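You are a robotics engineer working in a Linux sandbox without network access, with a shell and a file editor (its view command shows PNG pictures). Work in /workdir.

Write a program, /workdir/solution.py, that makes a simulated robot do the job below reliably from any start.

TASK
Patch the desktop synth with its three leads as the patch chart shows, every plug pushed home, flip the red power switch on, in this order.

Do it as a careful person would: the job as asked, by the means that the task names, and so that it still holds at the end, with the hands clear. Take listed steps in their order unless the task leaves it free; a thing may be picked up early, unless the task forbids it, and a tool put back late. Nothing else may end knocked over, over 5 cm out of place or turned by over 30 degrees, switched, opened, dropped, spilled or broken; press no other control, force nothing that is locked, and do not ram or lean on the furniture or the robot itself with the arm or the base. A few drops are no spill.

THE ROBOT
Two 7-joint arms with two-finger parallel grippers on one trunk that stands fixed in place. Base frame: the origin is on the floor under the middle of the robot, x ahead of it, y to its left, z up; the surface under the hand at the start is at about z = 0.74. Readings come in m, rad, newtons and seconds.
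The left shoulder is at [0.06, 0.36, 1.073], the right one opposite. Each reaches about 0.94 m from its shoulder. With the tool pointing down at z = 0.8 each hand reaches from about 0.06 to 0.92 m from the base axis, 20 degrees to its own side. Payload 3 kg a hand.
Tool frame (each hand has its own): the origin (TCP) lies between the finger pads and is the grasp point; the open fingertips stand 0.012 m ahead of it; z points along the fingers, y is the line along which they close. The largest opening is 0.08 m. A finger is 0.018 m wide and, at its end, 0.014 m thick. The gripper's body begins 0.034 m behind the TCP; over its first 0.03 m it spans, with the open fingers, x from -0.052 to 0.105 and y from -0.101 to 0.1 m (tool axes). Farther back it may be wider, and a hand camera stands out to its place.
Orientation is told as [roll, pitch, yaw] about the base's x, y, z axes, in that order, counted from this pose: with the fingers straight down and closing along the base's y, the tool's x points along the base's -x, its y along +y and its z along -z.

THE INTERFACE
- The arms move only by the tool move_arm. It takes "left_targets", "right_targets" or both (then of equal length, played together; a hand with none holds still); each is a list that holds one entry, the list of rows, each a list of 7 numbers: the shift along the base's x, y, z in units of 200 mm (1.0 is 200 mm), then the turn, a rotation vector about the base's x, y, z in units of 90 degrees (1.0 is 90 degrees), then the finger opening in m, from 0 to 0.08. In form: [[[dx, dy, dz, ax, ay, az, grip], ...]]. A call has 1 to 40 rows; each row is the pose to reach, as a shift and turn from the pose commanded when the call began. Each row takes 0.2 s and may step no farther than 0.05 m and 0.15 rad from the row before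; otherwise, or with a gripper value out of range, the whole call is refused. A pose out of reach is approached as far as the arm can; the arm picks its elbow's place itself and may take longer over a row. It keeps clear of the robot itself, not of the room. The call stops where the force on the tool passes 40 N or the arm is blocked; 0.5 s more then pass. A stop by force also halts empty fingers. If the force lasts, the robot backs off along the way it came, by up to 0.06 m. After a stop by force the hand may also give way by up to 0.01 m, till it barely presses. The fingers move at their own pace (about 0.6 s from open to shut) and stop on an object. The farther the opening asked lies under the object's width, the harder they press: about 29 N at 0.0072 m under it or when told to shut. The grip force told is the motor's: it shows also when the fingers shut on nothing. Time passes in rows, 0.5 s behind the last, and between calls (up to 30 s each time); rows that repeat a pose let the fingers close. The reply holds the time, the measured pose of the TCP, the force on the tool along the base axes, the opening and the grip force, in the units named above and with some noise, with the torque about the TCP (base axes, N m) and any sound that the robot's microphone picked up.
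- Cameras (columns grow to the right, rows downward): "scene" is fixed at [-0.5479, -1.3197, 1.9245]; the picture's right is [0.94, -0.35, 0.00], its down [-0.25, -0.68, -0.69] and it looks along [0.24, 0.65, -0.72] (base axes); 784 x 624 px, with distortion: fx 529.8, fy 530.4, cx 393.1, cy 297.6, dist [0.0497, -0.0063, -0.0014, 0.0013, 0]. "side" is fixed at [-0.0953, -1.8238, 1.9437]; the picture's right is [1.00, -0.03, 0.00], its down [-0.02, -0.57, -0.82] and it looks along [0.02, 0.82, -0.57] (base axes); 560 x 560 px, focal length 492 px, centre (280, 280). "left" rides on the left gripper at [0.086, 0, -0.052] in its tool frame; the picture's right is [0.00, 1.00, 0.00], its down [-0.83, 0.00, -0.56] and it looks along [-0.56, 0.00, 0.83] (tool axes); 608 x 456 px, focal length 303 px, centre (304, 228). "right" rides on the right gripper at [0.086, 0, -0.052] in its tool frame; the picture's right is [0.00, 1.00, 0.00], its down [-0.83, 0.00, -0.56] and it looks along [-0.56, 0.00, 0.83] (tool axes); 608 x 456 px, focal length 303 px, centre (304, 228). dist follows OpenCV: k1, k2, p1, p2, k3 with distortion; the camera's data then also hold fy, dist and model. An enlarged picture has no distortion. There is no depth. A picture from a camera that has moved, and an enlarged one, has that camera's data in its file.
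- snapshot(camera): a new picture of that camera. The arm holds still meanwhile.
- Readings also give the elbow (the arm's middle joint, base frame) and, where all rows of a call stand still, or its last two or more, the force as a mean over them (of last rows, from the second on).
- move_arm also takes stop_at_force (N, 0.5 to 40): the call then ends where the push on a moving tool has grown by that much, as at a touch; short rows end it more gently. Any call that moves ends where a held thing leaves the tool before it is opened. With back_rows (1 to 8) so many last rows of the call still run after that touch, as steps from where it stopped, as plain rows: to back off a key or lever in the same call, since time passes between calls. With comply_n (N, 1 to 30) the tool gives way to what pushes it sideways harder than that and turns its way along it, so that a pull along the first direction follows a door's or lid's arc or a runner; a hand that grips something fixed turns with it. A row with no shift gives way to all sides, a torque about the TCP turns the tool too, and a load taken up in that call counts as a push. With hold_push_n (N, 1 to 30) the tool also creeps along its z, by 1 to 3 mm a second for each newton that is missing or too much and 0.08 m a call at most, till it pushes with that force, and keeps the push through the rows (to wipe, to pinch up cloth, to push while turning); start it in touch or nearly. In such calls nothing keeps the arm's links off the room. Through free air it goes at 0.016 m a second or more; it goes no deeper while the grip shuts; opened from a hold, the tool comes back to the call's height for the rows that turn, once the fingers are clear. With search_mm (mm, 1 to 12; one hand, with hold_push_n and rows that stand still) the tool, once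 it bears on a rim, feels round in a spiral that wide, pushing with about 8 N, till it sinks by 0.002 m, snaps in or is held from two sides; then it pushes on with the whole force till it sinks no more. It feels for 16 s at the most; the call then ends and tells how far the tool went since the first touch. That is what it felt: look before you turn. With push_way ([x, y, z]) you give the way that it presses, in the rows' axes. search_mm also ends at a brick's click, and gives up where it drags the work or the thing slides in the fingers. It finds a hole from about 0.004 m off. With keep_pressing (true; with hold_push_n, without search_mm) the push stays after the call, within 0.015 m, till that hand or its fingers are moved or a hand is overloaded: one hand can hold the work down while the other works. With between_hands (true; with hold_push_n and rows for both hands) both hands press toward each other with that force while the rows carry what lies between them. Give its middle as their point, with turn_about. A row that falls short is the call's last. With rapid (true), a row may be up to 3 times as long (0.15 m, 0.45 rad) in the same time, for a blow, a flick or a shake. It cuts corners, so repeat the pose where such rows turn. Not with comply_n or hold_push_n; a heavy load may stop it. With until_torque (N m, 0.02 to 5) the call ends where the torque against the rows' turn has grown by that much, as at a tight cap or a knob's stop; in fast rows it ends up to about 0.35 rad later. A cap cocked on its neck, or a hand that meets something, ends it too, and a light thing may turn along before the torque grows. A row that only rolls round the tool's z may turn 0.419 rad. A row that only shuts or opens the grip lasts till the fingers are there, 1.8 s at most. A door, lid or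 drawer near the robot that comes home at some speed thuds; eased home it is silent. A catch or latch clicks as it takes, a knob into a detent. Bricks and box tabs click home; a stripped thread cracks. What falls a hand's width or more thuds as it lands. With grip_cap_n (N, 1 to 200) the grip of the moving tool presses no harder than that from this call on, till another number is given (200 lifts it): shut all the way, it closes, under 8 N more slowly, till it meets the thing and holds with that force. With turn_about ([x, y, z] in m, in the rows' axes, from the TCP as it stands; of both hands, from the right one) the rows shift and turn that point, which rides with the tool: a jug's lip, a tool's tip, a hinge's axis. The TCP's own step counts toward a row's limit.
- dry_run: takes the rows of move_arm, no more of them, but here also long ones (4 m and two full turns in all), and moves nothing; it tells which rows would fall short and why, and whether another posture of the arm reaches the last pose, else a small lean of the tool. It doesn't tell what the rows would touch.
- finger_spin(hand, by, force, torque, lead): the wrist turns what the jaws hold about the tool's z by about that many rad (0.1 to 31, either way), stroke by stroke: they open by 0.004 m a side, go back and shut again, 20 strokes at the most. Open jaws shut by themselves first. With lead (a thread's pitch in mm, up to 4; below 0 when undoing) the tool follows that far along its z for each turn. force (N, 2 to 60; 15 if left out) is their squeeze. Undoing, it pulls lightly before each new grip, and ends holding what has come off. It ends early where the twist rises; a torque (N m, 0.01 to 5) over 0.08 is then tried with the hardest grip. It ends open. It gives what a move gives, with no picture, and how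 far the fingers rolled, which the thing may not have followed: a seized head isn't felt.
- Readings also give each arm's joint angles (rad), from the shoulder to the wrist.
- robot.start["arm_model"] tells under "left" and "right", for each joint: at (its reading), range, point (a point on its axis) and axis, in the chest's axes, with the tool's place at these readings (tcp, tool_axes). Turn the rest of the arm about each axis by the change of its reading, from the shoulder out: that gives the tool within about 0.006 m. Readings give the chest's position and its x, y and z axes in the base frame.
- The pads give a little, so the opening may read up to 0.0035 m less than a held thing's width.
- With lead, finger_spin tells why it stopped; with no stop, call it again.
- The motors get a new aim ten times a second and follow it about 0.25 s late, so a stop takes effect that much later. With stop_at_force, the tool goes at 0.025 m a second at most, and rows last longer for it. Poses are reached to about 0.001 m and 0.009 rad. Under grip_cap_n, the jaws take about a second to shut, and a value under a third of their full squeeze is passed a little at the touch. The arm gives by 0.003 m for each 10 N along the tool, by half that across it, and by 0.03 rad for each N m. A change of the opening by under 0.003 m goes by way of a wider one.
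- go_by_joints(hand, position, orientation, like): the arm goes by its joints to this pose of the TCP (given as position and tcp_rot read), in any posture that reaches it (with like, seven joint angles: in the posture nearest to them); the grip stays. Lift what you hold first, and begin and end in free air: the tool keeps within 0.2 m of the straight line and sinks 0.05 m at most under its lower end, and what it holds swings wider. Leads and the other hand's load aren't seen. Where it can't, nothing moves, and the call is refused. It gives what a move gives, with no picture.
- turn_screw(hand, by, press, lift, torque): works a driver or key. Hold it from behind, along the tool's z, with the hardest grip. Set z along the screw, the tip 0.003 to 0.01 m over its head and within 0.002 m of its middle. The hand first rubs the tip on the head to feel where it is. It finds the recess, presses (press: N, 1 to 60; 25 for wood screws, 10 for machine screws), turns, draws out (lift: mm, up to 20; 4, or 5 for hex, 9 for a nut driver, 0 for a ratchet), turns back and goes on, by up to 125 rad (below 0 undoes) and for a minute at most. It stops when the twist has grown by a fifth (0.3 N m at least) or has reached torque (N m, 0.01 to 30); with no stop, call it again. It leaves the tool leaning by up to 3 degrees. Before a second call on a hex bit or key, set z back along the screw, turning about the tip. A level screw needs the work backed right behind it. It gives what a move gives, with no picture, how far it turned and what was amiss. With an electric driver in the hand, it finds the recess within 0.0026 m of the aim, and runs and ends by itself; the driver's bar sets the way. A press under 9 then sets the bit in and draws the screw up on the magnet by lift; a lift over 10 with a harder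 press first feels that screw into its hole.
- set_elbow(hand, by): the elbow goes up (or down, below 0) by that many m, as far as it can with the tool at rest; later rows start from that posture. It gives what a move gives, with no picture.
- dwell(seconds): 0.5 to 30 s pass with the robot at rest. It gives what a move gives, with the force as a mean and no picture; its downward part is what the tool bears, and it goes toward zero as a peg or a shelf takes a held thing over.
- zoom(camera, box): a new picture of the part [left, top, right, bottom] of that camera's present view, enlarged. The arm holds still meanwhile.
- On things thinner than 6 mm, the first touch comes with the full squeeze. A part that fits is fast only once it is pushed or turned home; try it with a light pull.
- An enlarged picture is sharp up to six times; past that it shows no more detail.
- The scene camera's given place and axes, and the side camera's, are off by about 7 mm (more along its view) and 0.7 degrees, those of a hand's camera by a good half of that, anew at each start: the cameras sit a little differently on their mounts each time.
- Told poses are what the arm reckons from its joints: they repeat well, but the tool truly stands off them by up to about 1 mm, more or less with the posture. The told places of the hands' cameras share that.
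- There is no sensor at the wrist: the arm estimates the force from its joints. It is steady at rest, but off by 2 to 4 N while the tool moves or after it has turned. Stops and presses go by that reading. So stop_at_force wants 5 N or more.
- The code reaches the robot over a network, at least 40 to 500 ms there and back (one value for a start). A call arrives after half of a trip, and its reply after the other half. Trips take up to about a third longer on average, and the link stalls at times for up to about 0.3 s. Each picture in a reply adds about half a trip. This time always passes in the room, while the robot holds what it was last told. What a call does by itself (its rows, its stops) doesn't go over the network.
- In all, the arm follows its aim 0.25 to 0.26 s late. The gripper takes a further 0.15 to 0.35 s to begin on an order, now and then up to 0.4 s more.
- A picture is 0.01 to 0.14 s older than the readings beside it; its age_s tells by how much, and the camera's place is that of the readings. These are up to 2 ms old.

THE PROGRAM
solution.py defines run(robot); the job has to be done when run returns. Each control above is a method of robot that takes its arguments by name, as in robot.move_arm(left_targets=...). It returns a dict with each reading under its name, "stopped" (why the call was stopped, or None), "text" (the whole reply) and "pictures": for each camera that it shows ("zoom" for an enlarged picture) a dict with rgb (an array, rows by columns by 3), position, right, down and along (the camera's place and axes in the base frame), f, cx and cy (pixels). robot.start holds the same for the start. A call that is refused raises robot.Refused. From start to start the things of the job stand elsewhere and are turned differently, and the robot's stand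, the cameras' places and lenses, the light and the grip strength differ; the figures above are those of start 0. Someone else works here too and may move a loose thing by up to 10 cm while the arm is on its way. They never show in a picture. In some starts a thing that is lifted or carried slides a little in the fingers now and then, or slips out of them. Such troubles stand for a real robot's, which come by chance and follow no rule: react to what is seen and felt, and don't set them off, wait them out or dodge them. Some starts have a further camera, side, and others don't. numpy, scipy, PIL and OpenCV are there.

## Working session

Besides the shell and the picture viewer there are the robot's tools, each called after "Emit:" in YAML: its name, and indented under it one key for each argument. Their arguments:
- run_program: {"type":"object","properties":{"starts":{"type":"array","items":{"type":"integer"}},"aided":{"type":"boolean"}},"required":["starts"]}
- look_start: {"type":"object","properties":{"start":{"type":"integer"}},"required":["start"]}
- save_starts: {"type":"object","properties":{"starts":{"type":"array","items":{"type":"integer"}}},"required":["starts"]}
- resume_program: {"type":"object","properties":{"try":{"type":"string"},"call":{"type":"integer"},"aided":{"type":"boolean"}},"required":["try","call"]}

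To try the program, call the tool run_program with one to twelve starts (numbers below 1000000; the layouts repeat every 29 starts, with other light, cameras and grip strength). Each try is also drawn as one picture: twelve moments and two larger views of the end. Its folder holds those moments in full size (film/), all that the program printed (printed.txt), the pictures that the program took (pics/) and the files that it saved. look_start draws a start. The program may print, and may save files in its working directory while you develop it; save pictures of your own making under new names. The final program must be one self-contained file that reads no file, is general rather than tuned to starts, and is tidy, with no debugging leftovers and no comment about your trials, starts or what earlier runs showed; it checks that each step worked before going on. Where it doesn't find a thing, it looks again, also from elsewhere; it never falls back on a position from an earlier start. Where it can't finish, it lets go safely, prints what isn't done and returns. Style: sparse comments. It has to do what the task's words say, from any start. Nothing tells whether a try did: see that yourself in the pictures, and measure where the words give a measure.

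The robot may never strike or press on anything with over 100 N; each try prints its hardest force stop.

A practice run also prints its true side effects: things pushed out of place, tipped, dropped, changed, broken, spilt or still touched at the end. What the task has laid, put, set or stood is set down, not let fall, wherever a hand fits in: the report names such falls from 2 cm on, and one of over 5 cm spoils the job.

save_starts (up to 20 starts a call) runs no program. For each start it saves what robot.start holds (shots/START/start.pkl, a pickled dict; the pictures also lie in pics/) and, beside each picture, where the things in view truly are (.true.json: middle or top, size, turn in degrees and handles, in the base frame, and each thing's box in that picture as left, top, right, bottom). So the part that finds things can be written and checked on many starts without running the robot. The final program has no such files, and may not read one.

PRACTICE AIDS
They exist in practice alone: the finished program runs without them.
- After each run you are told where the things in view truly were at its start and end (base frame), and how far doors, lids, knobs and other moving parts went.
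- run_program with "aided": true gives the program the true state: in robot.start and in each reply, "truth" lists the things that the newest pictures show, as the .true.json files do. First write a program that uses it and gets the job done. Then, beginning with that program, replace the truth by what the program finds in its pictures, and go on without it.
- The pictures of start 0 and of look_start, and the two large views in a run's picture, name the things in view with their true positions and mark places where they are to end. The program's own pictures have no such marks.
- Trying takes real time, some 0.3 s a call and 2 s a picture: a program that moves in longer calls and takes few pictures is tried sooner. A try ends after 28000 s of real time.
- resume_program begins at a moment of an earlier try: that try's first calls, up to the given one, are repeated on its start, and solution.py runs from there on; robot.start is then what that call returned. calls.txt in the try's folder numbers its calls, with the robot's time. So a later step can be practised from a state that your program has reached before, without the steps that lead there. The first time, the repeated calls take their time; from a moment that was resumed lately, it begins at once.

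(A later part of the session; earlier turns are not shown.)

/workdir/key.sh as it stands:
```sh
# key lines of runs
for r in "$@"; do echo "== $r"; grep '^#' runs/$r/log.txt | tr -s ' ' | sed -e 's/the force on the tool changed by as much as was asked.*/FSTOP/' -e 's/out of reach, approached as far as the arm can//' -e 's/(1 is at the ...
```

Emit:
run_program:
  starts: [1209,1238,1250,1285,1301,1331,1361,1391,1410,1442,1473,1496]

```text
start 1209: the program ran to its end; ended at 809 s after 336 calls; force stops 0; side effects: none; picture: runs/044_start1209/film.png
truly, at the start (base frame, m): yellow synth lead middle [0.747, -0.309, 0.743]; yellow synth plug middle [0.865, -0.297, 0.747], turned -95.0 degrees; yellow synth plug middle [0.862, -0.339, 0.747], turned -95.0 degrees; green synth lead middle [0.661, -0.157, 0.743]; green synth plug middle [0.576, -0.074, 0.747], turned 35.0 degrees; green synth plug middle [0.611, -0.05, 0.747], turned 35.0 degrees; purple synth lead middle [0.564, 0.169, 0.743]; purple synth plug middle [0.683, 0.175, 0.747], turned -97.0 degrees; purple synth plug middle [0.677, 0.133, 0.747], turned -97.0 degrees; red power switch middle [0.728, -0.186, 0.857], turned to -14.0 degrees (shut -14.0, open 14.0); desktop synth tune knob middle [0.763, 0.031, 0.86], turned to -20.0 degrees (shut -140.0, open 140.0); desktop synth speed knob middle [0.76, -0.024, 0.86], turned to 40.0 degrees (shut -140.0, open 140.0); thumb nut middle [0.656, -0.537, 0.892], turned -90.0 degrees; desktop synth volume knob middle [0.758, -0.079, 0.86], turned to -60.0 degrees (shut -140.0, open 140.0); desktop synth cutoff knob middle [0.755, -0.131, 0.861], turned to 75.0 degrees (shut -140.0, open 140.0); valve guard middle [0.656,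 -0.605, 0.859], turned -90.0 degrees
truly, at the end (base frame, m): yellow synth lead middle [0.585, -0.053, 0.776]; yellow synth plug middle [0.681, -0.133, 0.814], turned -94.0 degrees; yellow synth plug middle [0.688, 0.019, 0.774], turned -92.0 degrees; green synth lead middle [0.576, -0.12, 0.769]; green synth plug middle [0.686, -0.04, 0.774], turned -93.0 degrees; green synth plug middle [0.679, -0.168, 0.814], turned -93.0 degrees; purple synth lead middle [0.584, -0.125, 0.773]; purple synth plug middle [0.678, -0.199, 0.774], turned -94.0 degrees; purple synth plug middle [0.684, -0.07, 0.814], turned -92.0 degrees; red power switch middle [0.729, -0.186, 0.856], turned to 14.0 degrees (shut -14.0, open 14.0); desktop synth cutoff knob middle [0.755, -0.131, 0.86], turned to 75.0 degrees (shut -140.0, open 140.0); desktop synth volume knob middle [0.758, -0.079, 0.86], turned to -60.0 degrees (shut -140.0, open 140.0); thumb nut middle [0.656, -0.537, 0.892], turned -90.0 degrees; desktop synth tune knob middle [0.764, 0.031, 0.86], turned to -20.0 degrees (shut -140.0, open 140.0); desktop synth speed knob middle [0.761, -0.024, 0.86], turned to 40.0 degrees (shut -140.0, open 140.0); desktop synth middle [0.752, -0.079, 0.797], turned -93.0 degrees
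truly, parts that move: red power switch turns from -14 (shut) to 14 (open) degrees: -14 at the start, -14 to 14 on the way, 14 at the end; desktop synth tune knob turns from -140 (shut) to 140 (open) degrees: -20 at the start, -20 to -20 on the way, -20 at the end; desktop synth speed knob turns from -140 (shut) to 140 (open) degrees: 40 at the start, 40 to 40 on the way, 40 at the end; desktop synth volume knob turns from -140 (shut) to 140 (open) degrees: -60 at the start, -60 to -60 on the way, -60 at the end; desktop synth cutoff knob turns from -140 (shut) to 140 (open) degrees: 75 at the start, 75 to 75 on the way, 75 at the end

start 1238: the program ran to its end; ended at 832 s after 345 calls; force stops 0; side effects: none; picture: runs/044_start1238/film.png
truly, at the start (base frame, m): yellow synth lead middle [0.747, -0.309, 0.743]; yellow synth plug middle [0.865, -0.297, 0.747], turned -95.0 degrees; yellow synth plug middle [0.862, -0.339, 0.747], turned -95.0 degrees; green synth lead middle [0.661, -0.157, 0.743]; green synth plug middle [0.576, -0.074, 0.747], turned 35.0 degrees; green synth plug middle [0.611, -0.05, 0.747], turned 35.0 degrees; purple synth lead middle [0.564, 0.169, 0.743]; purple synth plug middle [0.683, 0.175, 0.747], turned -97.0 degrees; purple synth plug middle [0.677, 0.133, 0.747], turned -97.0 degrees; red power switch middle [0.728, -0.186, 0.857], turned to -14.0 degrees (shut -14.0, open 14.0); thumb nut middle [0.656, -0.537, 0.892], turned -90.0 degrees; desktop synth tune knob middle [0.763, 0.031, 0.86], turned to -20.0 degrees (shut -140.0, open 140.0); desktop synth speed knob middle [0.76, -0.024, 0.86], turned to 40.0 degrees (shut -140.0, open 140.0); desktop synth cutoff knob middle [0.755, -0.131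, 0.861], turned to 75.0 degrees (shut -140.0, open 140.0); desktop synth volume knob middle [0.758, -0.079, 0.86], turned to -60.0 degrees (shut -140.0, open 140.0); valve guard middle [0.656, -0.605, 0.859], turned -90.0 degrees
truly, at the end (base frame, m): yellow synth lead middle [0.59, -0.058, 0.774]; yellow synth plug middle [0.681, -0.133, 0.814], turned -93.0 degrees; yellow synth plug middle [0.688, 0.019, 0.774], turned -92.0 degrees; green synth lead middle [0.576, -0.121, 0.77]; green synth plug middle [0.686, -0.04, 0.774], turned -93.0 degrees; green synth plug middle [0.679, -0.168, 0.814], turned -92.0 degrees; purple synth lead middle [0.585, -0.125, 0.773]; purple synth plug middle [0.678, -0.199, 0.774], turned -93.0 degrees; purple synth plug middle [0.684, -0.071, 0.814], turned -92.0 degrees; red power switch middle [0.729, -0.186, 0.856], turned to 14.0 degrees (shut -14.0, open 14.0); desktop synth cutoff knob middle [0.755, -0.131, 0.86], turned to 75.0 degrees (shut -140.0, open 140.0); desktop synth volume knob middle [0.758, -0.079, 0.86], turned to -60.0 degrees (shut -140.0, open 140.0); thumb nut middle [0.656, -0.537, 0.892], turned -90.0 degrees; desktop synth tune knob middle [0.763, 0.031, 0.86], turned to -20.0 degrees (shut -140.0, open 140.0); desktop synth speed knob middle [0.761, -0.024, 0.86], turned to 40.0 degrees (shut -140.0, open 140.0); desktop synth middle [0.752, -0.079, 0.797], turned -93.0 degrees
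truly, parts that move: red power switch turns from -14 (shut) to 14 (open) degrees: -14 at the start, -14 to 14 on the way, 14 at the end; desktop synth tune knob turns from -140 (shut) to 140 (open) degrees: -20 at the start, -20 to -20 on the way, -20 at the end; desktop synth speed knob turns from -140 (shut) to 140 (open) degrees: 40 at the start, 40 to 40 on the way, 40 at the end; desktop synth cutoff knob turns from -140 (shut) to 140 (open) degrees: 75 at the start, 75 to 75 on the way, 75 at the end; desktop synth volume knob turns from -140 (shut) to 140 (open) degrees: -60 at the start, -60 to -60 on the way, -60 at the end

start 1250: the program ran to its end; ended at 949 s after 402 calls; force stops 0; side effects: none; picture: runs/044_start1250/film.png
truly, at the start (base frame, m): yellow synth lead middle [0.614, -0.259, 0.743]; yellow synth plug middle [0.712, -0.202, 0.747], turned -60.0 degrees; yellow synth plug middle [0.733, -0.238, 0.747], turned -60.0 degrees; green synth lead middle [0.608, -0.085, 0.743]; green synth plug middle [0.533, 0.007, 0.747], turned 29.0 degrees; green synth plug middle [0.569, 0.028, 0.747], turned 29.0 degrees; purple synth lead middle [0.791, 0.228, 0.743]; purple synth plug middle [0.883, 0.304, 0.747], turned -60.0 degrees; purple synth plug middle [0.904, 0.268, 0.747], turned -60.0 degrees; red power switch middle [0.762, -0.07, 0.856], turned to -14.0 degrees (shut -14.0, open 14.0); thumb nut middle [0.656, -0.437, 0.892], turned -90.0 degrees; desktop synth tune knob middle [0.802, 0.146, 0.861], turned to -20.0 degrees (shut -140.0, open 140.0); valve guard middle [0.656, -0.505, 0.859], turned -90.0 degrees; desktop synth speed knob middle [0.798, 0.091, 0.86], turned to 40.0 degrees (shut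 -140.0, open 140.0); valve middle [0.656, -0.479, 0.828], turned -90.0 degrees; desktop synth volume knob middle [0.794, 0.036, 0.86], turned to -60.0 degrees (shut -140.0, open 140.0)
truly, at the end (base frame, m): yellow synth lead middle [0.631, 0.055, 0.783]; yellow synth plug middle [0.729, -0.021, 0.814], turned -91.0 degrees; yellow synth plug middle [0.733, 0.132, 0.774], turned -90.0 degrees; green synth lead middle [0.619, 0.007, 0.778]; green synth plug middle [0.732, 0.072, 0.774], turned -90.0 degrees; green synth plug middle [0.73, -0.055, 0.814], turned -91.0 degrees; purple synth lead middle [0.627, -0.022, 0.777]; purple synth plug middle [0.729, -0.086, 0.774], turned -91.0 degrees; purple synth plug middle [0.731, 0.042, 0.814], turned -90.0 degrees; red power switch middle [0.78, -0.071, 0.856], turned to 14.0 degrees (shut -14.0, open 14.0); thumb nut middle [0.656, -0.437, 0.892], turned -90.0 degrees; desktop synth tune knob middle [0.807, 0.146, 0.86], turned to -20.0 degrees (shut -140.0, open 140.0); valve guard middle [0.656, -0.505, 0.859], turned -90.0 degrees; desktop synth speed knob middle [0.806, 0.091, 0.86], turned to 40.0 degrees (shut -140.0, open 140.0); valve middle [0.656, -0.479, 0.828], turned -90.0 degrees; scrap tray middle [0.67, -0.325, 0.754], turned -88.0 degrees
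truly, parts that move: red power switch turns from -14 (shut) to 14 (open) degrees: -14 at the start, -14 to 14 on the way, 14 at the end; desktop synth tune knob turns from -140 (shut) to 140 (open) degrees: -20 at the start, -20 to -20 on the way, -20 at the end; desktop synth speed knob turns from -140 (shut) to 140 (open) degrees: 40 at the start, 40 to 40 on the way, 40 at the end; desktop synth volume knob turns from -140 (shut) to 140 (open) degrees: -60 at the start, -60 to -60 on the way, -60 at the end; desktop synth cutoff knob turns from -140 (shut) to 140 (open) degrees: 75 at the start, 75 to 75 on the way, 75 at the end

start 1285: the program ran to its end; ended at 919 s after 388 calls; force stops 0; side effects: none; picture: runs/044_start1285/film.png
truly, at the start (base frame, m): yellow synth lead middle [0.654, -0.315, 0.743]; yellow synth plug middle [0.742, -0.272, 0.747], turned -49.0 degrees; yellow synth plug middle [0.77, -0.303, 0.747], turned -49.0 degrees; green synth lead middle [0.66, -0.159, 0.743]; green synth plug middle [0.588, -0.064, 0.747], turned 27.0 degrees; green synth plug middle [0.625, -0.045, 0.747], turned 27.0 degrees; purple synth lead middle [0.617, 0.219, 0.743]; purple synth plug middle [0.73, 0.255, 0.747], turned -83.0 degrees; purple synth plug middle [0.735, 0.213, 0.747], turned -83.0 degrees; red power switch middle [0.724, -0.122, 0.857], turned to -14.0 degrees (shut -14.0, open 14.0); thumb nut middle [0.606, -0.487, 0.892], turned -90.0 degrees; desktop synth tune knob middle [0.784, 0.089, 0.86], turned to -20.0 degrees (shut -140.0, open 140.0); valve guard middle [0.606, -0.555, 0.859], turned -90.0 degrees; desktop synth speed knob middle [0.775, 0.035, 0.86], turned to 40.0 degrees (shut -140.0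, open 140.0)
truly, at the end (base frame, m): yellow synth lead middle [0.604, 0.028, 0.794]; yellow synth plug middle [0.685, -0.064, 0.814], turned -101.0 degrees; yellow synth plug middle [0.711, 0.087, 0.774], turned -99.0 degrees; green synth lead middle [0.581, -0.02, 0.771]; green synth plug middle [0.701, 0.028, 0.774], turned -100.0 degrees; green synth plug middle [0.679, -0.098, 0.814], turned -100.0 degrees; purple synth lead middle [0.591, -0.038, 0.772]; purple synth plug middle [0.673, -0.128, 0.774], turned -101.0 degrees; purple synth plug middle [0.696, -0.002, 0.814], turned -100.0 degrees; red power switch middle [0.726, -0.122, 0.856], turned to 14.0 degrees (shut -14.0, open 14.0); thumb nut middle [0.606, -0.487, 0.892], turned -90.0 degrees; desktop synth cutoff knob middle [0.759, -0.071, 0.86], turned to 75.0 degrees (shut -140.0, open 140.0); desktop synth tune knob middle [0.788, 0.088, 0.86], turned to -20.0 degrees (shut -140.0, open 140.0); scrap tray middle [0.621, -0.381, 0.754], turned -92.0 degrees; desktop synth speed knob middle [0.778, 0.034, 0.86], turned to 40.0 degrees (shut -140.0, open 140.0); desktop synth volume knob middle [0.768, -0.02, 0.86], turned to -60.0 degrees (shut -140.0, open 140.0)
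truly, parts that move: red power switch turns from -14 (shut) to 14 (open) degrees: -14 at the start, -14 to 14 on the way, 14 at the end; desktop synth tune knob turns from -140 (shut) to 140 (open) degrees: -20 at the start, -20 to -20 on the way, -20 at the end; desktop synth speed knob turns from -140 (shut) to 140 (open) degrees: 40 at the start, 40 to 40 on the way, 40 at the end; desktop synth cutoff knob turns from -140 (shut) to 140 (open) degrees: 75 at the start, 75 to 75 on the way, 75 at the end; desktop synth volume knob turns from -140 (shut) to 140 (open) degrees: -60 at the start, -60 to -60 on the way, -60 at the end; preamp gain knob turns from -140 (shut) to 140 (open) degrees: -140 at the start, -140 to -140 on the way, -140 at the end

start 1301: the program ran to its end; ended at 720 s after 324 calls; force stops 0; side effects: none; picture: runs/044_start1301/film.png
truly, at the start (base frame, m): yellow synth lead middle [0.661, -0.347, 0.743]; yellow synth plug middle [0.775, -0.312, 0.747], turned -83.0 degrees; yellow synth plug middle [0.78, -0.354, 0.747], turned -83.0 degrees; green synth lead middle [0.554, -0.183, 0.743]; green synth plug middle [0.599, -0.073, 0.747], turned -33.0 degrees; green synth plug middle [0.635, -0.095, 0.747], turned -33.0 degrees; purple synth lead middle [0.741, 0.228, 0.743]; purple synth plug middle [0.854, 0.19, 0.747], turned -119.0 degrees; purple synth plug middle [0.833, 0.153, 0.747], turned -119.0 degrees; red power switch middle [0.74, -0.179, 0.856], turned to -14.0 degrees (shut -14.0, open 14.0); desktop synth tune knob middle [0.814, 0.028, 0.86], turned to -20.0 degrees (shut -140.0, open 140.0); desktop synth speed knob middle [0.802, -0.026, 0.86], turned to 40.0 degrees (shut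 -140.0, open 140.0); desktop synth volume knob middle [0.789, -0.079, 0.86], turned to -60.0 degrees (shut -140.0, open 140.0); thumb nut middle [0.656, -0.537, 0.892], turned -90.0 degrees; desktop synth cutoff knob middle [0.777, -0.13, 0.86], turned to 75.0 degrees (shut -140.0, open 140.0); desktop synth middle [0.783, -0.078, 0.797], turned -103.0 degrees
truly, at the end (base frame, m): yellow synth lead middle [0.626, -0.026, 0.775]; yellow synth plug middle [0.704, -0.118, 0.814], turned -104.0 degrees; yellow synth plug middle [0.738, 0.03, 0.774], turned -103.0 degrees; green synth lead middle [0.603, -0.064, 0.774]; green synth plug middle [0.725, -0.028, 0.774], turned -103.0 degrees; green synth plug middle [0.696, -0.152, 0.814], turned -104.0 degrees; purple synth lead middle [0.608, -0.093, 0.773]; purple synth plug middle [0.688, -0.182, 0.774], turned -104.0 degrees; purple synth plug middle [0.718, -0.057, 0.814], turned -103.0 degrees; red power switch middle [0.742, -0.179, 0.856], turned to 14.0 degrees (shut -14.0, open 14.0); desktop synth cutoff knob middle [0.777, -0.13, 0.86], turned to 75.0 degrees (shut -140.0, open 140.0); desktop synth volume knob middle [0.789, -0.079, 0.86], turned to -60.0 degrees (shut -140.0, open 140.0); thumb nut middle [0.656, -0.537, 0.892], turned -90.0 degrees; desktop synth speed knob middle [0.802, -0.026, 0.86], turned to 40.0 degrees (shut -140.0, open 140.0); desktop synth tune knob middle [0.815, 0.028, 0.86], turned to -20.0 degrees (shut -140.0, open 140.0); desktop synth middle [0.783, -0.078, 0.797], turned -103.0 degrees
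truly, parts that move: red power switch turns from -14 (shut) to 14 (open) degrees: -14 at the start, -14 to 14 on the way, 14 at the end; desktop synth tune knob turns from -140 (shut) to 140 (open) degrees: -20 at the start, -20 to -20 on the way, -20 at the end; desktop synth speed knob turns from -140 (shut) to 140 (open) degrees: 40 at the start, 40 to 40 on the way, 40 at the end; desktop synth volume knob turns from -140 (shut) to 140 (open) degrees: -60 at the start, -60 to -60 on the way, -60 at the end; desktop synth cutoff knob turns from -140 (shut) to 140 (open) degrees: 75 at the start, 75 to 75 on the way, 75 at the end

start 1331: the program ran to its end; ended at 741 s after 305 calls; force stops 0; side effects: none; picture: runs/044_start1331/film.png
truly, at the start (base frame, m): yellow synth lead middle [0.563, -0.304, 0.743]; yellow synth plug middle [0.665, -0.244, 0.747], turned -67.0 degrees; yellow synth plug middle [0.681, -0.282, 0.747], turned -67.0 degrees; green synth lead middle [0.447, -0.126, 0.743]; green synth plug middle [0.499, -0.02, 0.747], turned -36.0 degrees; green synth plug middle [0.533, -0.045, 0.747], turned -36.0 degrees; purple synth lead middle [0.581, 0.245, 0.743]; purple synth plug middle [0.693, 0.204, 0.747], turned -120.0 degrees; purple synth plug middle [0.672, 0.168, 0.747], turned -120.0 degrees; red power switch middle [0.715, -0.144, 0.856], turned to -14.0 degrees (shut -14.0, open 14.0); desktop synth tune knob middle [0.702, 0.075, 0.86], turned to -20.0 degrees (shut -140.0, open 140.0); desktop synth speed knob middle [0.711, 0.021, 0.86], turned to 40.0 degrees (shut -140.0, open 140.0); desktop synth volume knob middle [0.721, -0.033, 0.86], turned to -60.0 degrees (shut -140.0, open 140.0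); thumb nut middle [0.606, -0.487, 0.892], turned -90.0 degrees; desktop synth cutoff knob middle [0.729, -0.084, 0.86], turned to 75.0 degrees (shut -140.0, open 140.0); desktop synth middle [0.715, -0.034, 0.797], turned -80.0 degrees
truly, at the end (base frame, m): yellow synth lead middle [0.55, -0.049, 0.777]; yellow synth plug middle [0.657, -0.103, 0.814], turned -80.0 degrees; yellow synth plug middle [0.631, 0.048, 0.774], turned -79.0 degrees; green synth lead middle [0.543, -0.093, 0.775]; green synth plug middle [0.642, -0.011, 0.774], turned -80.0 degrees; green synth plug middle [0.663, -0.137, 0.814], turned -80.0 degrees; purple synth lead middle [0.559, -0.118, 0.773]; purple synth plug middle [0.668, -0.168, 0.774], turned -81.0 degrees; purple synth plug middle [0.646, -0.041, 0.814], turned -79.0 degrees; red power switch middle [0.716, -0.143, 0.856], turned to 14.0 degrees (shut -14.0, open 14.0); thumb nut middle [0.606, -0.487, 0.892], turned -90.0 degrees; desktop synth tune knob middle [0.702, 0.075, 0.86], turned to -20.0 degrees (shut -140.0, open 140.0); desktop synth cutoff knob middle [0.729, -0.084, 0.86], turned to 75.0 degrees (shut -140.0, open 140.0); desktop synth volume knob middle [0.721, -0.033, 0.86], turned to -60.0 degrees (shut -140.0, open 140.0); scrap tray middle [0.621, -0.375, 0.754], turned -88.0 degrees; valve guard middle [0.606, -0.555, 0.859], turned -90.0 degrees
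truly, parts that move: red power switch turns from -14 (shut) to 14 (open) degrees: -14 at the start, -14 to 14 on the way, 14 at the end; desktop synth tune knob turns from -140 (shut) to 140 (open) degrees: -20 at the start, -20 to -20 on the way, -20 at the end; desktop synth speed knob turns from -140 (shut) to 140 (open) degrees: 40 at the start, 40 to 40 on the way, 40 at the end; desktop synth volume knob turns from -140 (shut) to 140 (open) degrees: -60 at the start, -60 to -60 on the way, -60 at the end; desktop synth cutoff knob turns from -140 (shut) to 140 (open) degrees: 75 at the start, 75 to 75 on the way, 75 at the end

start 1361: the program ran to its end; ended at 847 s after 329 calls; force stops 0; side effects: none; picture: runs/044_start1361/film.png
truly, at the start (base frame, m): yellow synth lead middle [0.731, -0.238, 0.743]; yellow synth plug middle [0.845, -0.204, 0.747], turned -84.0 degrees; yellow synth plug middle [0.85, -0.246, 0.747], turned -84.0 degrees; green synth lead middle [0.623, -0.145, 0.743]; green synth plug middle [0.581, -0.033, 0.747], turned 10.0 degrees; green synth plug middle [0.623, -0.026, 0.747], turned 11.0 degrees; purple synth lead middle [0.765, 0.312, 0.743]; purple synth plug middle [0.882, 0.292, 0.747], turned -110.0 degrees; purple synth plug middle [0.867, 0.252, 0.747], turned -110.0 degrees; red power switch middle [0.769, -0.085, 0.856], turned to -14.0 degrees (shut -14.0, open 14.0); thumb nut middle [0.656, -0.437, 0.892], turned -90.0 degrees; desktop synth tune knob middle [0.832, 0.125, 0.86], turned to -20.0 degrees (shut -140.0, open 140.0)
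truly, at the end (base frame, m): yellow synth lead middle [0.647, 0.06, 0.775]; yellow synth plug middle [0.729, -0.027, 0.814], turned -100.0 degrees; yellow synth plug middle [0.756, 0.123, 0.774], turned -100.0 degrees; green synth lead middle [0.625, 0.019, 0.773]; green synth plug middle [0.746, 0.064, 0.774], turned -100.0 degrees; green synth plug middle [0.722, -0.061, 0.814], turned -100.0 degrees; purple synth lead middle [0.634, -0.009, 0.776]; purple synth plug middle [0.717, -0.092, 0.774], turned -101.0 degrees; purple synth plug middle [0.74, 0.035, 0.814], turned -100.0 degrees; red power switch middle [0.77, -0.085, 0.856], turned to 14.0 degrees (shut -14.0, open 14.0); thumb nut middle [0.656, -0.437, 0.892], turned -90.0 degrees; valve guard middle [0.656, -0.505, 0.859], turned -90.0 degrees; desktop synth tune knob middle [0.832, 0.125, 0.86], turned to -20.0 degrees (shut -140.0, open 140.0); valve middle [0.656, -0.479, 0.828], turned -90.0 degrees; scrap tray middle [0.67, -0.325, 0.754], turned -88.0 degrees; desktop synth speed knob middle [0.822, 0.071, 0.86], turned to 40.0 degrees (shut -140.0, open 140.0)
truly, parts that move: red power switch turns from -14 (shut) to 14 (open) degrees: -14 at the start, -14 to 14 on the way, 14 at the end; desktop synth tune knob turns from -140 (shut) to 140 (open) degrees: -20 at the start, -20 to -20 on the way, -20 at the end; desktop synth speed knob turns from -140 (shut) to 140 (open) degrees: 40 at the start, 40 to 40 on the way, 40 at the end; desktop synth cutoff knob turns from -140 (shut) to 140 (open) degrees: 75 at the start, 75 to 75 on the way, 75 at the end; desktop synth volume knob turns from -140 (shut) to 140 (open) degrees: -60 at the start, -60 to -60 on the way, -60 at the end;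 preamp gain knob turns from -140 (shut) to 140 (open) degrees: -140 at the start, -140 to -140 on the way, -140 at the end

start 1391: the program ran to its end; ended at 667 s after 305 calls; force stops 0; side effects: none; picture: runs/044_start1391/film.png
truly, at the start (base frame, m): yellow synth lead middle [0.628, -0.101, 0.743]; yellow synth plug middle [0.745, -0.121, 0.747], turned -110.0 degrees; yellow synth plug middle [0.731, -0.16, 0.747], turned -110.0 degrees; green synth lead middle [0.526, 0.047, 0.743]; green synth plug middle [0.563, 0.16, 0.747], turned -28.0 degrees; green synth plug middle [0.6, 0.14, 0.747], turned -28.0 degrees; purple synth lead middle [0.489, 0.222, 0.743]; purple synth plug middle [0.581, 0.296, 0.747], turned -62.0 degrees; purple synth plug middle [0.601, 0.259, 0.747], turned -61.0 degrees; red power switch middle [0.706, -0.009, 0.856], turned to -14.0 degrees (shut -14.0, open 14.0); thumb nut middle [0.606, -0.387, 0.892], turned -90.0 degrees; desktop synth cutoff knob middle [0.735, 0.044, 0.86], turned to 75.0 degrees (shut -140.0, open 140.0); desktop synth volume knob middle [0.74, 0.096, 0.86], turned to -60.0 degrees (shut -140.0, open 140.0); valve guard middle [0.606, -0.455, 0.859], turned -90.0 degrees; desktop synth tune knob middle [0.75, 0.205, 0.86], turned to -20.0 degrees (shut -140.0, open 140.0); scrap tray middle [0.62, -0.275, 0.754], turned -88.0 degrees
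truly, at the end (base frame, m): yellow synth lead middle [0.571, 0.126, 0.775]; yellow synth plug middle [0.661, 0.045, 0.814], turned -96.0 degrees; yellow synth plug middle [0.675, 0.197, 0.774], turned -95.0 degrees; green synth lead middle [0.553, 0.085, 0.775]; green synth plug middle [0.669, 0.138, 0.774], turned -95.0 degrees; green synth plug middle [0.658, 0.01, 0.814], turned -96.0 degrees; purple synth lead middle [0.561, 0.056, 0.773]; purple synth plug middle [0.654, -0.02, 0.774], turned -96.0 degrees; purple synth plug middle [0.667, 0.107, 0.814], turned -95.0 degrees; red power switch middle [0.707, -0.01, 0.856], turned to 13.9 degrees (shut -14.0, open 14.0); thumb nut middle [0.606, -0.387, 0.892], turned -90.0 degrees; valve guard middle [0.606, -0.455, 0.859], turned -90.0 degrees; valve middle [0.606, -0.429, 0.828], turned -90.0 degrees; desktop synth tune knob middle [0.75, 0.205, 0.86], turned to -20.0 degrees (shut -140.0, open 140.0); desktop synth speed knob middle [0.745, 0.151, 0.86], turned to 40.0 degrees (shut -140.0, open 140.0); desktop synth volume knob middle [0.74, 0.096, 0.86], turned to -60.0 degrees (shut -140.0, open 140.0)
truly, parts that move: red power switch turns from -14 (shut) to 14 (open) degrees: -14 at the start, -14 to 14 on the way, 13.9 at the end; desktop synth cutoff knob turns from -140 (shut) to 140 (open) degrees: 75 at the start, 75 to 75 on the way, 75 at the end; desktop synth volume knob turns from -140 (shut) to 140 (open) degrees: -60 at the start, -60 to -60 on the way, -60 at the end; desktop synth tune knob turns from -140 (shut) to 140 (open) degrees: -20 at the start, -20 to -20 on the way, -20 at the end; desktop synth speed knob turns from -140 (shut) to 140 (open) degrees: 40 at the start, 40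 to 40 on the way, 40 at the end

start 1410: the program ran to its end; ended at 612 s after 284 calls; force stops 0; side effects: none; picture: runs/044_start1410/film.png
truly, at the start (base frame, m): yellow synth lead middle [0.556, -0.114, 0.743]; yellow synth plug middle [0.674, -0.125, 0.747], turned -105.0 degrees; yellow synth plug middle [0.663, -0.165, 0.747], turned -106.0 degrees; green synth lead middle [0.565, -0.036, 0.745]; green synth plug middle [0.61, 0.075, 0.747], turned -32.0 degrees; green synth plug middle [0.645, 0.051, 0.747], turned -32.0 degrees; purple synth lead middle [0.547, 0.241, 0.743]; purple synth plug middle [0.666, 0.241, 0.747], turned -100.0 degrees; purple synth plug middle [0.659, 0.2, 0.747], turned -100.0 degrees; red power switch middle [0.782, -0.122, 0.856], turned to -14.0 degrees (shut -14.0, open 14.0); thumb nut middle [0.606, -0.487, 0.892], turned -90.0 degrees; valve guard middle [0.606, -0.555, 0.859], turned -90.0 degrees; valve middle [0.606, -0.529, 0.828], turned -90.0 degrees; desktop synth tune knob middle [0.812, 0.096, 0.86], turned to -20.0 degrees (shut -140.0, open 140.0); thumb nut middle [0.606, -0.623, 0.892], turned -90.0 degrees; scrap tray middle [0.62, -0.375, 0.754], turned -88.0 degrees
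truly, at the end (base frame, m): yellow synth lead middle [0.638, 0.004, 0.776]; yellow synth plug middle [0.733, -0.07, 0.814], turned -92.0 degrees; yellow synth plug middle [0.738, 0.082, 0.774], turned -91.0 degrees; green synth lead middle [0.624, -0.038, 0.775]; green synth plug middle [0.736, 0.023, 0.774], turned -91.0 degrees; green synth plug middle [0.733, -0.105, 0.814], turned -91.0 degrees; purple synth lead middle [0.634, -0.065, 0.774]; purple synth plug middle [0.731, -0.136, 0.774], turned -92.0 degrees; purple synth plug middle [0.735, -0.008, 0.814], turned -91.0 degrees; red power switch middle [0.783, -0.122, 0.856], turned to 13.9 degrees (shut -14.0, open 14.0); thumb nut middle [0.606, -0.487, 0.892], turned -90.0 degrees; desktop synth tune knob middle [0.812, 0.096, 0.86], turned to -20.0 degrees (shut -140.0, open 140.0); desktop synth cutoff knob middle [0.808, -0.066, 0.86], turned to 75.0 degrees (shut -140.0, open 140.0); scrap tray middle [0.62, -0.376, 0.754], turned -88.0 degrees; desktop synth speed knob middle [0.811, 0.041, 0.86], turned to 40.0 degrees (shut -140.0, open 140.0); valve guard middle [0.606, -0.555, 0.859], turned -90.0 degrees
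truly, parts that move: red power switch turns from -14 (shut) to 14 (open) degrees: -14 at the start, -14 to 14 on the way, 13.9 at the end; desktop synth tune knob turns from -140 (shut) to 140 (open) degrees: -20 at the start, -20 to -20 on the way, -20 at the end; desktop synth cutoff knob turns from -140 (shut) to 140 (open) degrees: 75 at the start, 75 to 75 on the way, 75 at the end; desktop synth speed knob turns from -140 (shut) to 140 (open) degrees: 40 at the start, 40 to 40 on the way, 40 at the end; desktop synth volume knob turns from -140 (shut) to 140 (open) degrees: -60 at the start, -60 to -60 on the way, -60 at the end

start 1442: the program ran to its end; ended at 727 s after 313 calls; force stops 0; side effects: none; picture: runs/044_start1442/film.png
truly, at the start (base frame, m): yellow synth lead middle [0.699, -0.225, 0.743]; yellow synth plug middle [0.817, -0.215, 0.747], turned -95.0 degrees; yellow synth plug middle [0.814, -0.257, 0.747], turned -95.0 degrees; green synth lead middle [0.566, -0.034, 0.743]; green synth plug middle [0.521, 0.076, 0.747], turned 12.0 degrees; green synth plug middle [0.562, 0.085, 0.747], turned 12.0 degrees; purple synth lead middle [0.559, 0.254, 0.743]; purple synth plug middle [0.677, 0.235, 0.747], turned -109.0 degrees; purple synth plug middle [0.663, 0.196, 0.747], turned -109.0 degrees; red power switch middle [0.675, -0.146, 0.856], turned to -14.0 degrees (shut -14.0, open 14.0); desktop synth tune knob middle [0.703, 0.072, 0.86], turned to -20.0 degrees (shut -140.0, open 140.0); desktop synth speed knob middle [0.702, 0.017, 0.86], turned to 40.0 degrees (shut -140.0, open 140.0); thumb nut middle [0.606, -0.487, 0.892], turned -90.0 degrees; desktop synth volume knob middle [0.702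, -0.038, 0.86], turned to -60.0 degrees (shut -140.0, open 140.0); desktop synth cutoff knob middle [0.701, -0.09, 0.86], turned to 75.0 degrees (shut -140.0, open 140.0); desktop synth middle [0.696, -0.038, 0.797], turned -91.0 degrees
truly, at the end (base frame, m): yellow synth lead middle [0.531, -0.021, 0.775]; yellow synth plug middle [0.627, -0.095, 0.814], turned -91.0 degrees; yellow synth plug middle [0.629, 0.058, 0.774], turned -90.0 degrees; green synth lead middle [0.516, -0.064, 0.774]; green synth plug middle [0.628, -0.002, 0.774], turned -91.0 degrees; green synth plug middle [0.626, -0.13, 0.814], turned -91.0 degrees; purple synth lead middle [0.527, -0.091, 0.773]; purple synth plug middle [0.625, -0.161, 0.774], turned -92.0 degrees; purple synth plug middle [0.628, -0.032, 0.814], turned -90.0 degrees; red power switch middle [0.676, -0.146, 0.856], turned to 14.0 degrees (shut -14.0, open 14.0); thumb nut middle [0.606, -0.487, 0.892], turned -90.0 degrees; desktop synth cutoff knob middle [0.701, -0.09, 0.86], turned to 75.0 degrees (shut -140.0, open 140.0); desktop synth tune knob middle [0.703, 0.072, 0.86], turned to -20.0 degrees (shut -140.0, open 140.0); desktop synth volume knob middle [0.702, -0.038, 0.86], turned to -60.0 degrees (shut -140.0, open 140.0); desktop synth speed knob middle [0.702, 0.017, 0.86], turned to 40.0 degrees (shut -140.0, open 140.0); scrap tray middle [0.62, -0.375, 0.754], turned -88.0 degrees
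truly, parts that move: red power switch turns from -14 (shut) to 14 (open) degrees: -14 at the start, -14 to 14 on the way, 14 at the end; desktop synth tune knob turns from -140 (shut) to 140 (open) degrees: -20 at the start, -20 to -20 on the way, -20 at the end; desktop synth speed knob turns from -140 (shut) to 140 (open) degrees: 40 at the start, 40 to 40 on the way, 40 at the end; desktop synth volume knob turns from -140 (shut) to 140 (open) degrees: -60 at the start, -60 to -60 on the way, -60 at the end; desktop synth cutoff knob turns from -140 (shut) to 140 (open) degrees: 75 at the start, 75 to 75 on the way, 75 at the end; preamp gain knob turns from -140 (shut) to 140 (open) degrees: -140 at the start, -140 to -140 on the way, -140 at the end

start 1473: the program ran to its end; ended at 879 s after 389 calls; force stops 0; side effects: none; picture: runs/044_start1473/film.png
truly, at the start (base frame, m): yellow synth lead middle [0.601, -0.229, 0.743]; yellow synth plug middle [0.717, -0.202, 0.747], turned -88.0 degrees; yellow synth plug middle [0.719, -0.244, 0.747], turned -88.0 degrees; green synth lead middle [0.541, -0.129, 0.743]; green synth plug middle [0.49, -0.021, 0.747], turned 15.0 degrees; green synth plug middle [0.531, -0.01, 0.747], turned 15.0 degrees; purple synth lead middle [0.683, 0.214, 0.743]; purple synth plug middle [0.802, 0.22, 0.747], turned -97.0 degrees; purple synth plug middle [0.796, 0.178, 0.747], turned -97.0 degrees; red power switch middle [0.745, -0.116, 0.856], turned to -14.0 degrees (shut -14.0, open 14.0); thumb nut middle [0.606, -0.487, 0.892], turned -90.0 degrees; desktop synth tune knob middle [0.796, 0.098, 0.86], turned to -20.0 degrees (shut -140.0, open 140.0); desktop synth speed knob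 middle [0.789, 0.043, 0.86], turned to 40.0 degrees (shut -140.0, open 140.0); desktop synth volume knob middle [0.783, -0.011, 0.86], turned to -60.0 degrees (shut -140.0, open 140.0); desktop synth cutoff knob middle [0.776, -0.063, 0.86], turned to 75.0 degrees (shut -140.0, open 140.0); valve guard middle [0.606, -0.555, 0.859], turned -90.0 degrees
truly, at the end (base frame, m): yellow synth lead middle [0.614, 0.024, 0.775]; yellow synth plug middle [0.702, -0.06, 0.814], turned -97.0 degrees; yellow synth plug middle [0.72, 0.092, 0.774], turned -96.0 degrees; green synth lead middle [0.596, -0.019, 0.773]; green synth plug middle [0.713, 0.032, 0.774], turned -97.0 degrees; green synth plug middle [0.698, -0.095, 0.814], turned -97.0 degrees; purple synth lead middle [0.595, -0.038, 0.775]; purple synth plug middle [0.71, 0.002, 0.814], turned -97.0 degrees; purple synth plug middle [0.694, -0.125, 0.774], turned -97.0 degrees; red power switch middle [0.747, -0.116, 0.856], turned to 14.0 degrees (shut -14.0, open 14.0); thumb nut middle [0.606, -0.487, 0.892], turned -90.0 degrees; desktop synth cutoff knob middle [0.777, -0.063, 0.86], turned to 75.0 degrees (shut -140.0, open 140.0); desktop synth tune knob middle [0.796, 0.098, 0.86], turned to -20.0 degrees (shut -140.0, open 140.0); scrap tray middle [0.62, -0.375, 0.754], turned -88.0 degrees; desktop synth speed knob middle [0.789, 0.043, 0.86], turned to 40.0 degrees (shut -140.0, open 140.0); valve guard middle [0.606, -0.555, 0.859], turned -90.0 degrees
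truly, parts that move: red power switch turns from -14 (shut) to 14 (open) degrees: -14 at the start, -14 to 14 on the way, 14 at the end; desktop synth tune knob turns from -140 (shut) to 140 (open) degrees: -20 at the start, -20 to -20 on the way, -20 at the end; desktop synth speed knob turns from -140 (shut) to 140 (open) degrees: 40 at the start, 40 to 40 on the way, 40 at the end; desktop synth volume knob turns from -140 (shut) to 140 (open) degrees: -60 at the start, -60 to -60 on the way, -60 at the end; desktop synth cutoff knob turns from -140 (shut) to 140 (open) degrees: 75 at the start, 75 to 75 on the way, 75 at the end

start 1496: the program ran to its end; ended at 749 s after 312 calls; force stops 0; side effects: none; picture: runs/044_start1496/film.png
truly, at the start (base frame, m): yellow synth lead middle [0.688, -0.384, 0.743]; yellow synth plug middle [0.787, -0.317, 0.747], turned -66.0 degrees; yellow synth plug middle [0.804, -0.356, 0.747], turned -66.0 degrees; green synth lead middle [0.528, -0.211, 0.743]; green synth plug middle [0.508, -0.094, 0.747], turned 0.0 degrees; green synth plug middle [0.55, -0.094, 0.747], turned 0.0 degrees; purple synth lead middle [0.641, 0.147, 0.743]; purple synth plug middle [0.76, 0.141, 0.747], turned -103.0 degrees; purple synth plug middle [0.75, 0.1, 0.747], turned -103.0 degrees; red power switch middle [0.703, -0.222, 0.856], turned to -14.0 degrees (shut -14.0, open 14.0); thumb nut middle [0.606, -0.587, 0.892], turned -90.0 degrees; valve guard middle [0.606, -0.655, 0.859], turned -90.0 degrees; valve middle [0.606, -0.629, 0.828], turned -90.0 degrees; desktop synth cutoff knob middle [0.735, -0.17, 0.86], turned to 75.0 degrees (shut -140.0, open 140.0); scrap tray middle [0.62, -0.475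, 0.754], turned -88.0 degrees
truly, at the end (base frame, m): yellow synth lead middle [0.576, -0.084, 0.778]; yellow synth plug middle [0.682, -0.015, 0.774], turned 83.0 degrees; yellow synth plug middle [0.661, -0.166, 0.814], turned 82.0 degrees; green synth lead middle [0.554, -0.123, 0.777]; green synth plug middle [0.673, -0.075, 0.774], turned -97.0 degrees; green synth plug middle [0.656, -0.201, 0.814], turned -98.0 degrees; purple synth lead middle [0.562, -0.153, 0.775]; purple synth plug middle [0.654, -0.232, 0.774], turned -98.0 degrees; purple synth plug middle [0.67, -0.105, 0.814], turned -97.0 degrees; red power switch middle [0.706, -0.223, 0.856], turned to 13.8 degrees (shut -14.0, open 14.0); desktop synth cutoff knob middle [0.736, -0.17, 0.86], turned to 75.0 degrees (shut -140.0, open 140.0); desktop synth volume knob middle [0.743, -0.119, 0.86], turned to -60.0 degrees (shut -140.0, open 140.0); desktop synth speed knob middle [0.75, -0.064, 0.86], turned to 40.0 degrees (shut -140.0, open 140.0); desktop synth middle [0.737, -0.118, 0.797], turned -97.0 degrees; desktop synth tune knob middle [0.757, -0.01, 0.86], turned to -20.0 degrees (shut -140.0, open 140.0); teal band t-shirt middle [0.627, 0.434, 0.766], its own corners (two of the hem, then the upper outer ends) [[0.645, 0.427, 0.741], [0.611, 0.485, 0.741], [0.589, 0.521, 0.745], [0.693, 0.361, 0.741]], the middle of its top edge [0.626, 0.549, 0.741], 24% lying open
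truly, parts that move: red power switch turns from -14 (shut) to 14 (open) degrees: -14 at the start, -14 to 13.8 on the way, 13.8 at the end; desktop synth cutoff knob turns from -140 (shut) to 140 (open) degrees: 75 at the start, 75 to 75 on the way, 75 at the end; desktop synth volume knob turns from -140 (shut) to 140 (open) degrees: -60 at the start, -60 to -60 on the way, -60 at the end; desktop synth speed knob turns from -140 (shut) to 140 (open) degrees: 40 at the start, 40 to 40 on the way, 40 at the end; desktop synth tune knob turns from -140 (shut) to 140 (open) degrees: -20 at the start, -20 to -20 on the way, -20 at the end; preamp gain knob turns from -140 (shut) to 140 (open) degrees: -140 at the start, -140 to -140 on the way, -140 at the end
```

```bash
cd /workdir && cat mk.sh && sh mk.sh && wc -l solution.py && grep -n "open(\|pickle\|imwrite\|hook\|truth" solution.py; python -c "import ast;ast.parse(open('solution.py').read());print('ok')"; cat k2.sh; cat ll.sh
```

```text
cd /workdir; cat dev/see.py dev/rig.py dev/room.py dev/act.py $@ > solution.py; python -m py_compile solution.py
1832 solution.py
902:    def is_open(self, points):
980:        self.plugs = [plug for plug in find_plugs(view, colour, seated) if relief.is_open(plug.centre)][:2 - len(seated)]
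981:        self.cable = [rod for rod in find_cable(view, colour) if relief.is_open(rod.centre)
1187:        return spots[self.relief.is_open(spots)]
1462:        """Lift the empty hand; a cable that is hooked over a finger is slackened and shaken off."""
1470:        raise Tangle(f"a cable is hooked on the {hand} hand")
ok
# only the unusual lines
for r in "$@"; do sh key.sh $r | grep -vE 'push<insert|switch_on.*click|inspect .* cable|best_grasp -> None|resting_place|open_place|best_grasp' | cut -c1-130; echo "fetches $(grep -c 'pick<fetch [lr]' runs/$r/log.txt) snaps $(grep -c 'heard.*snap' runs/$r/log.txt)"; done
# log slice: run first last [filter]
awk -v a=$2 -v b=$3 '/^[0-9]+ /{n=$1} n>=a&&n<=b&&!/^    J/' runs/$1/log.txt | grep -E "${4:-.}" | tr -s ' ' | cut -c1-170
```

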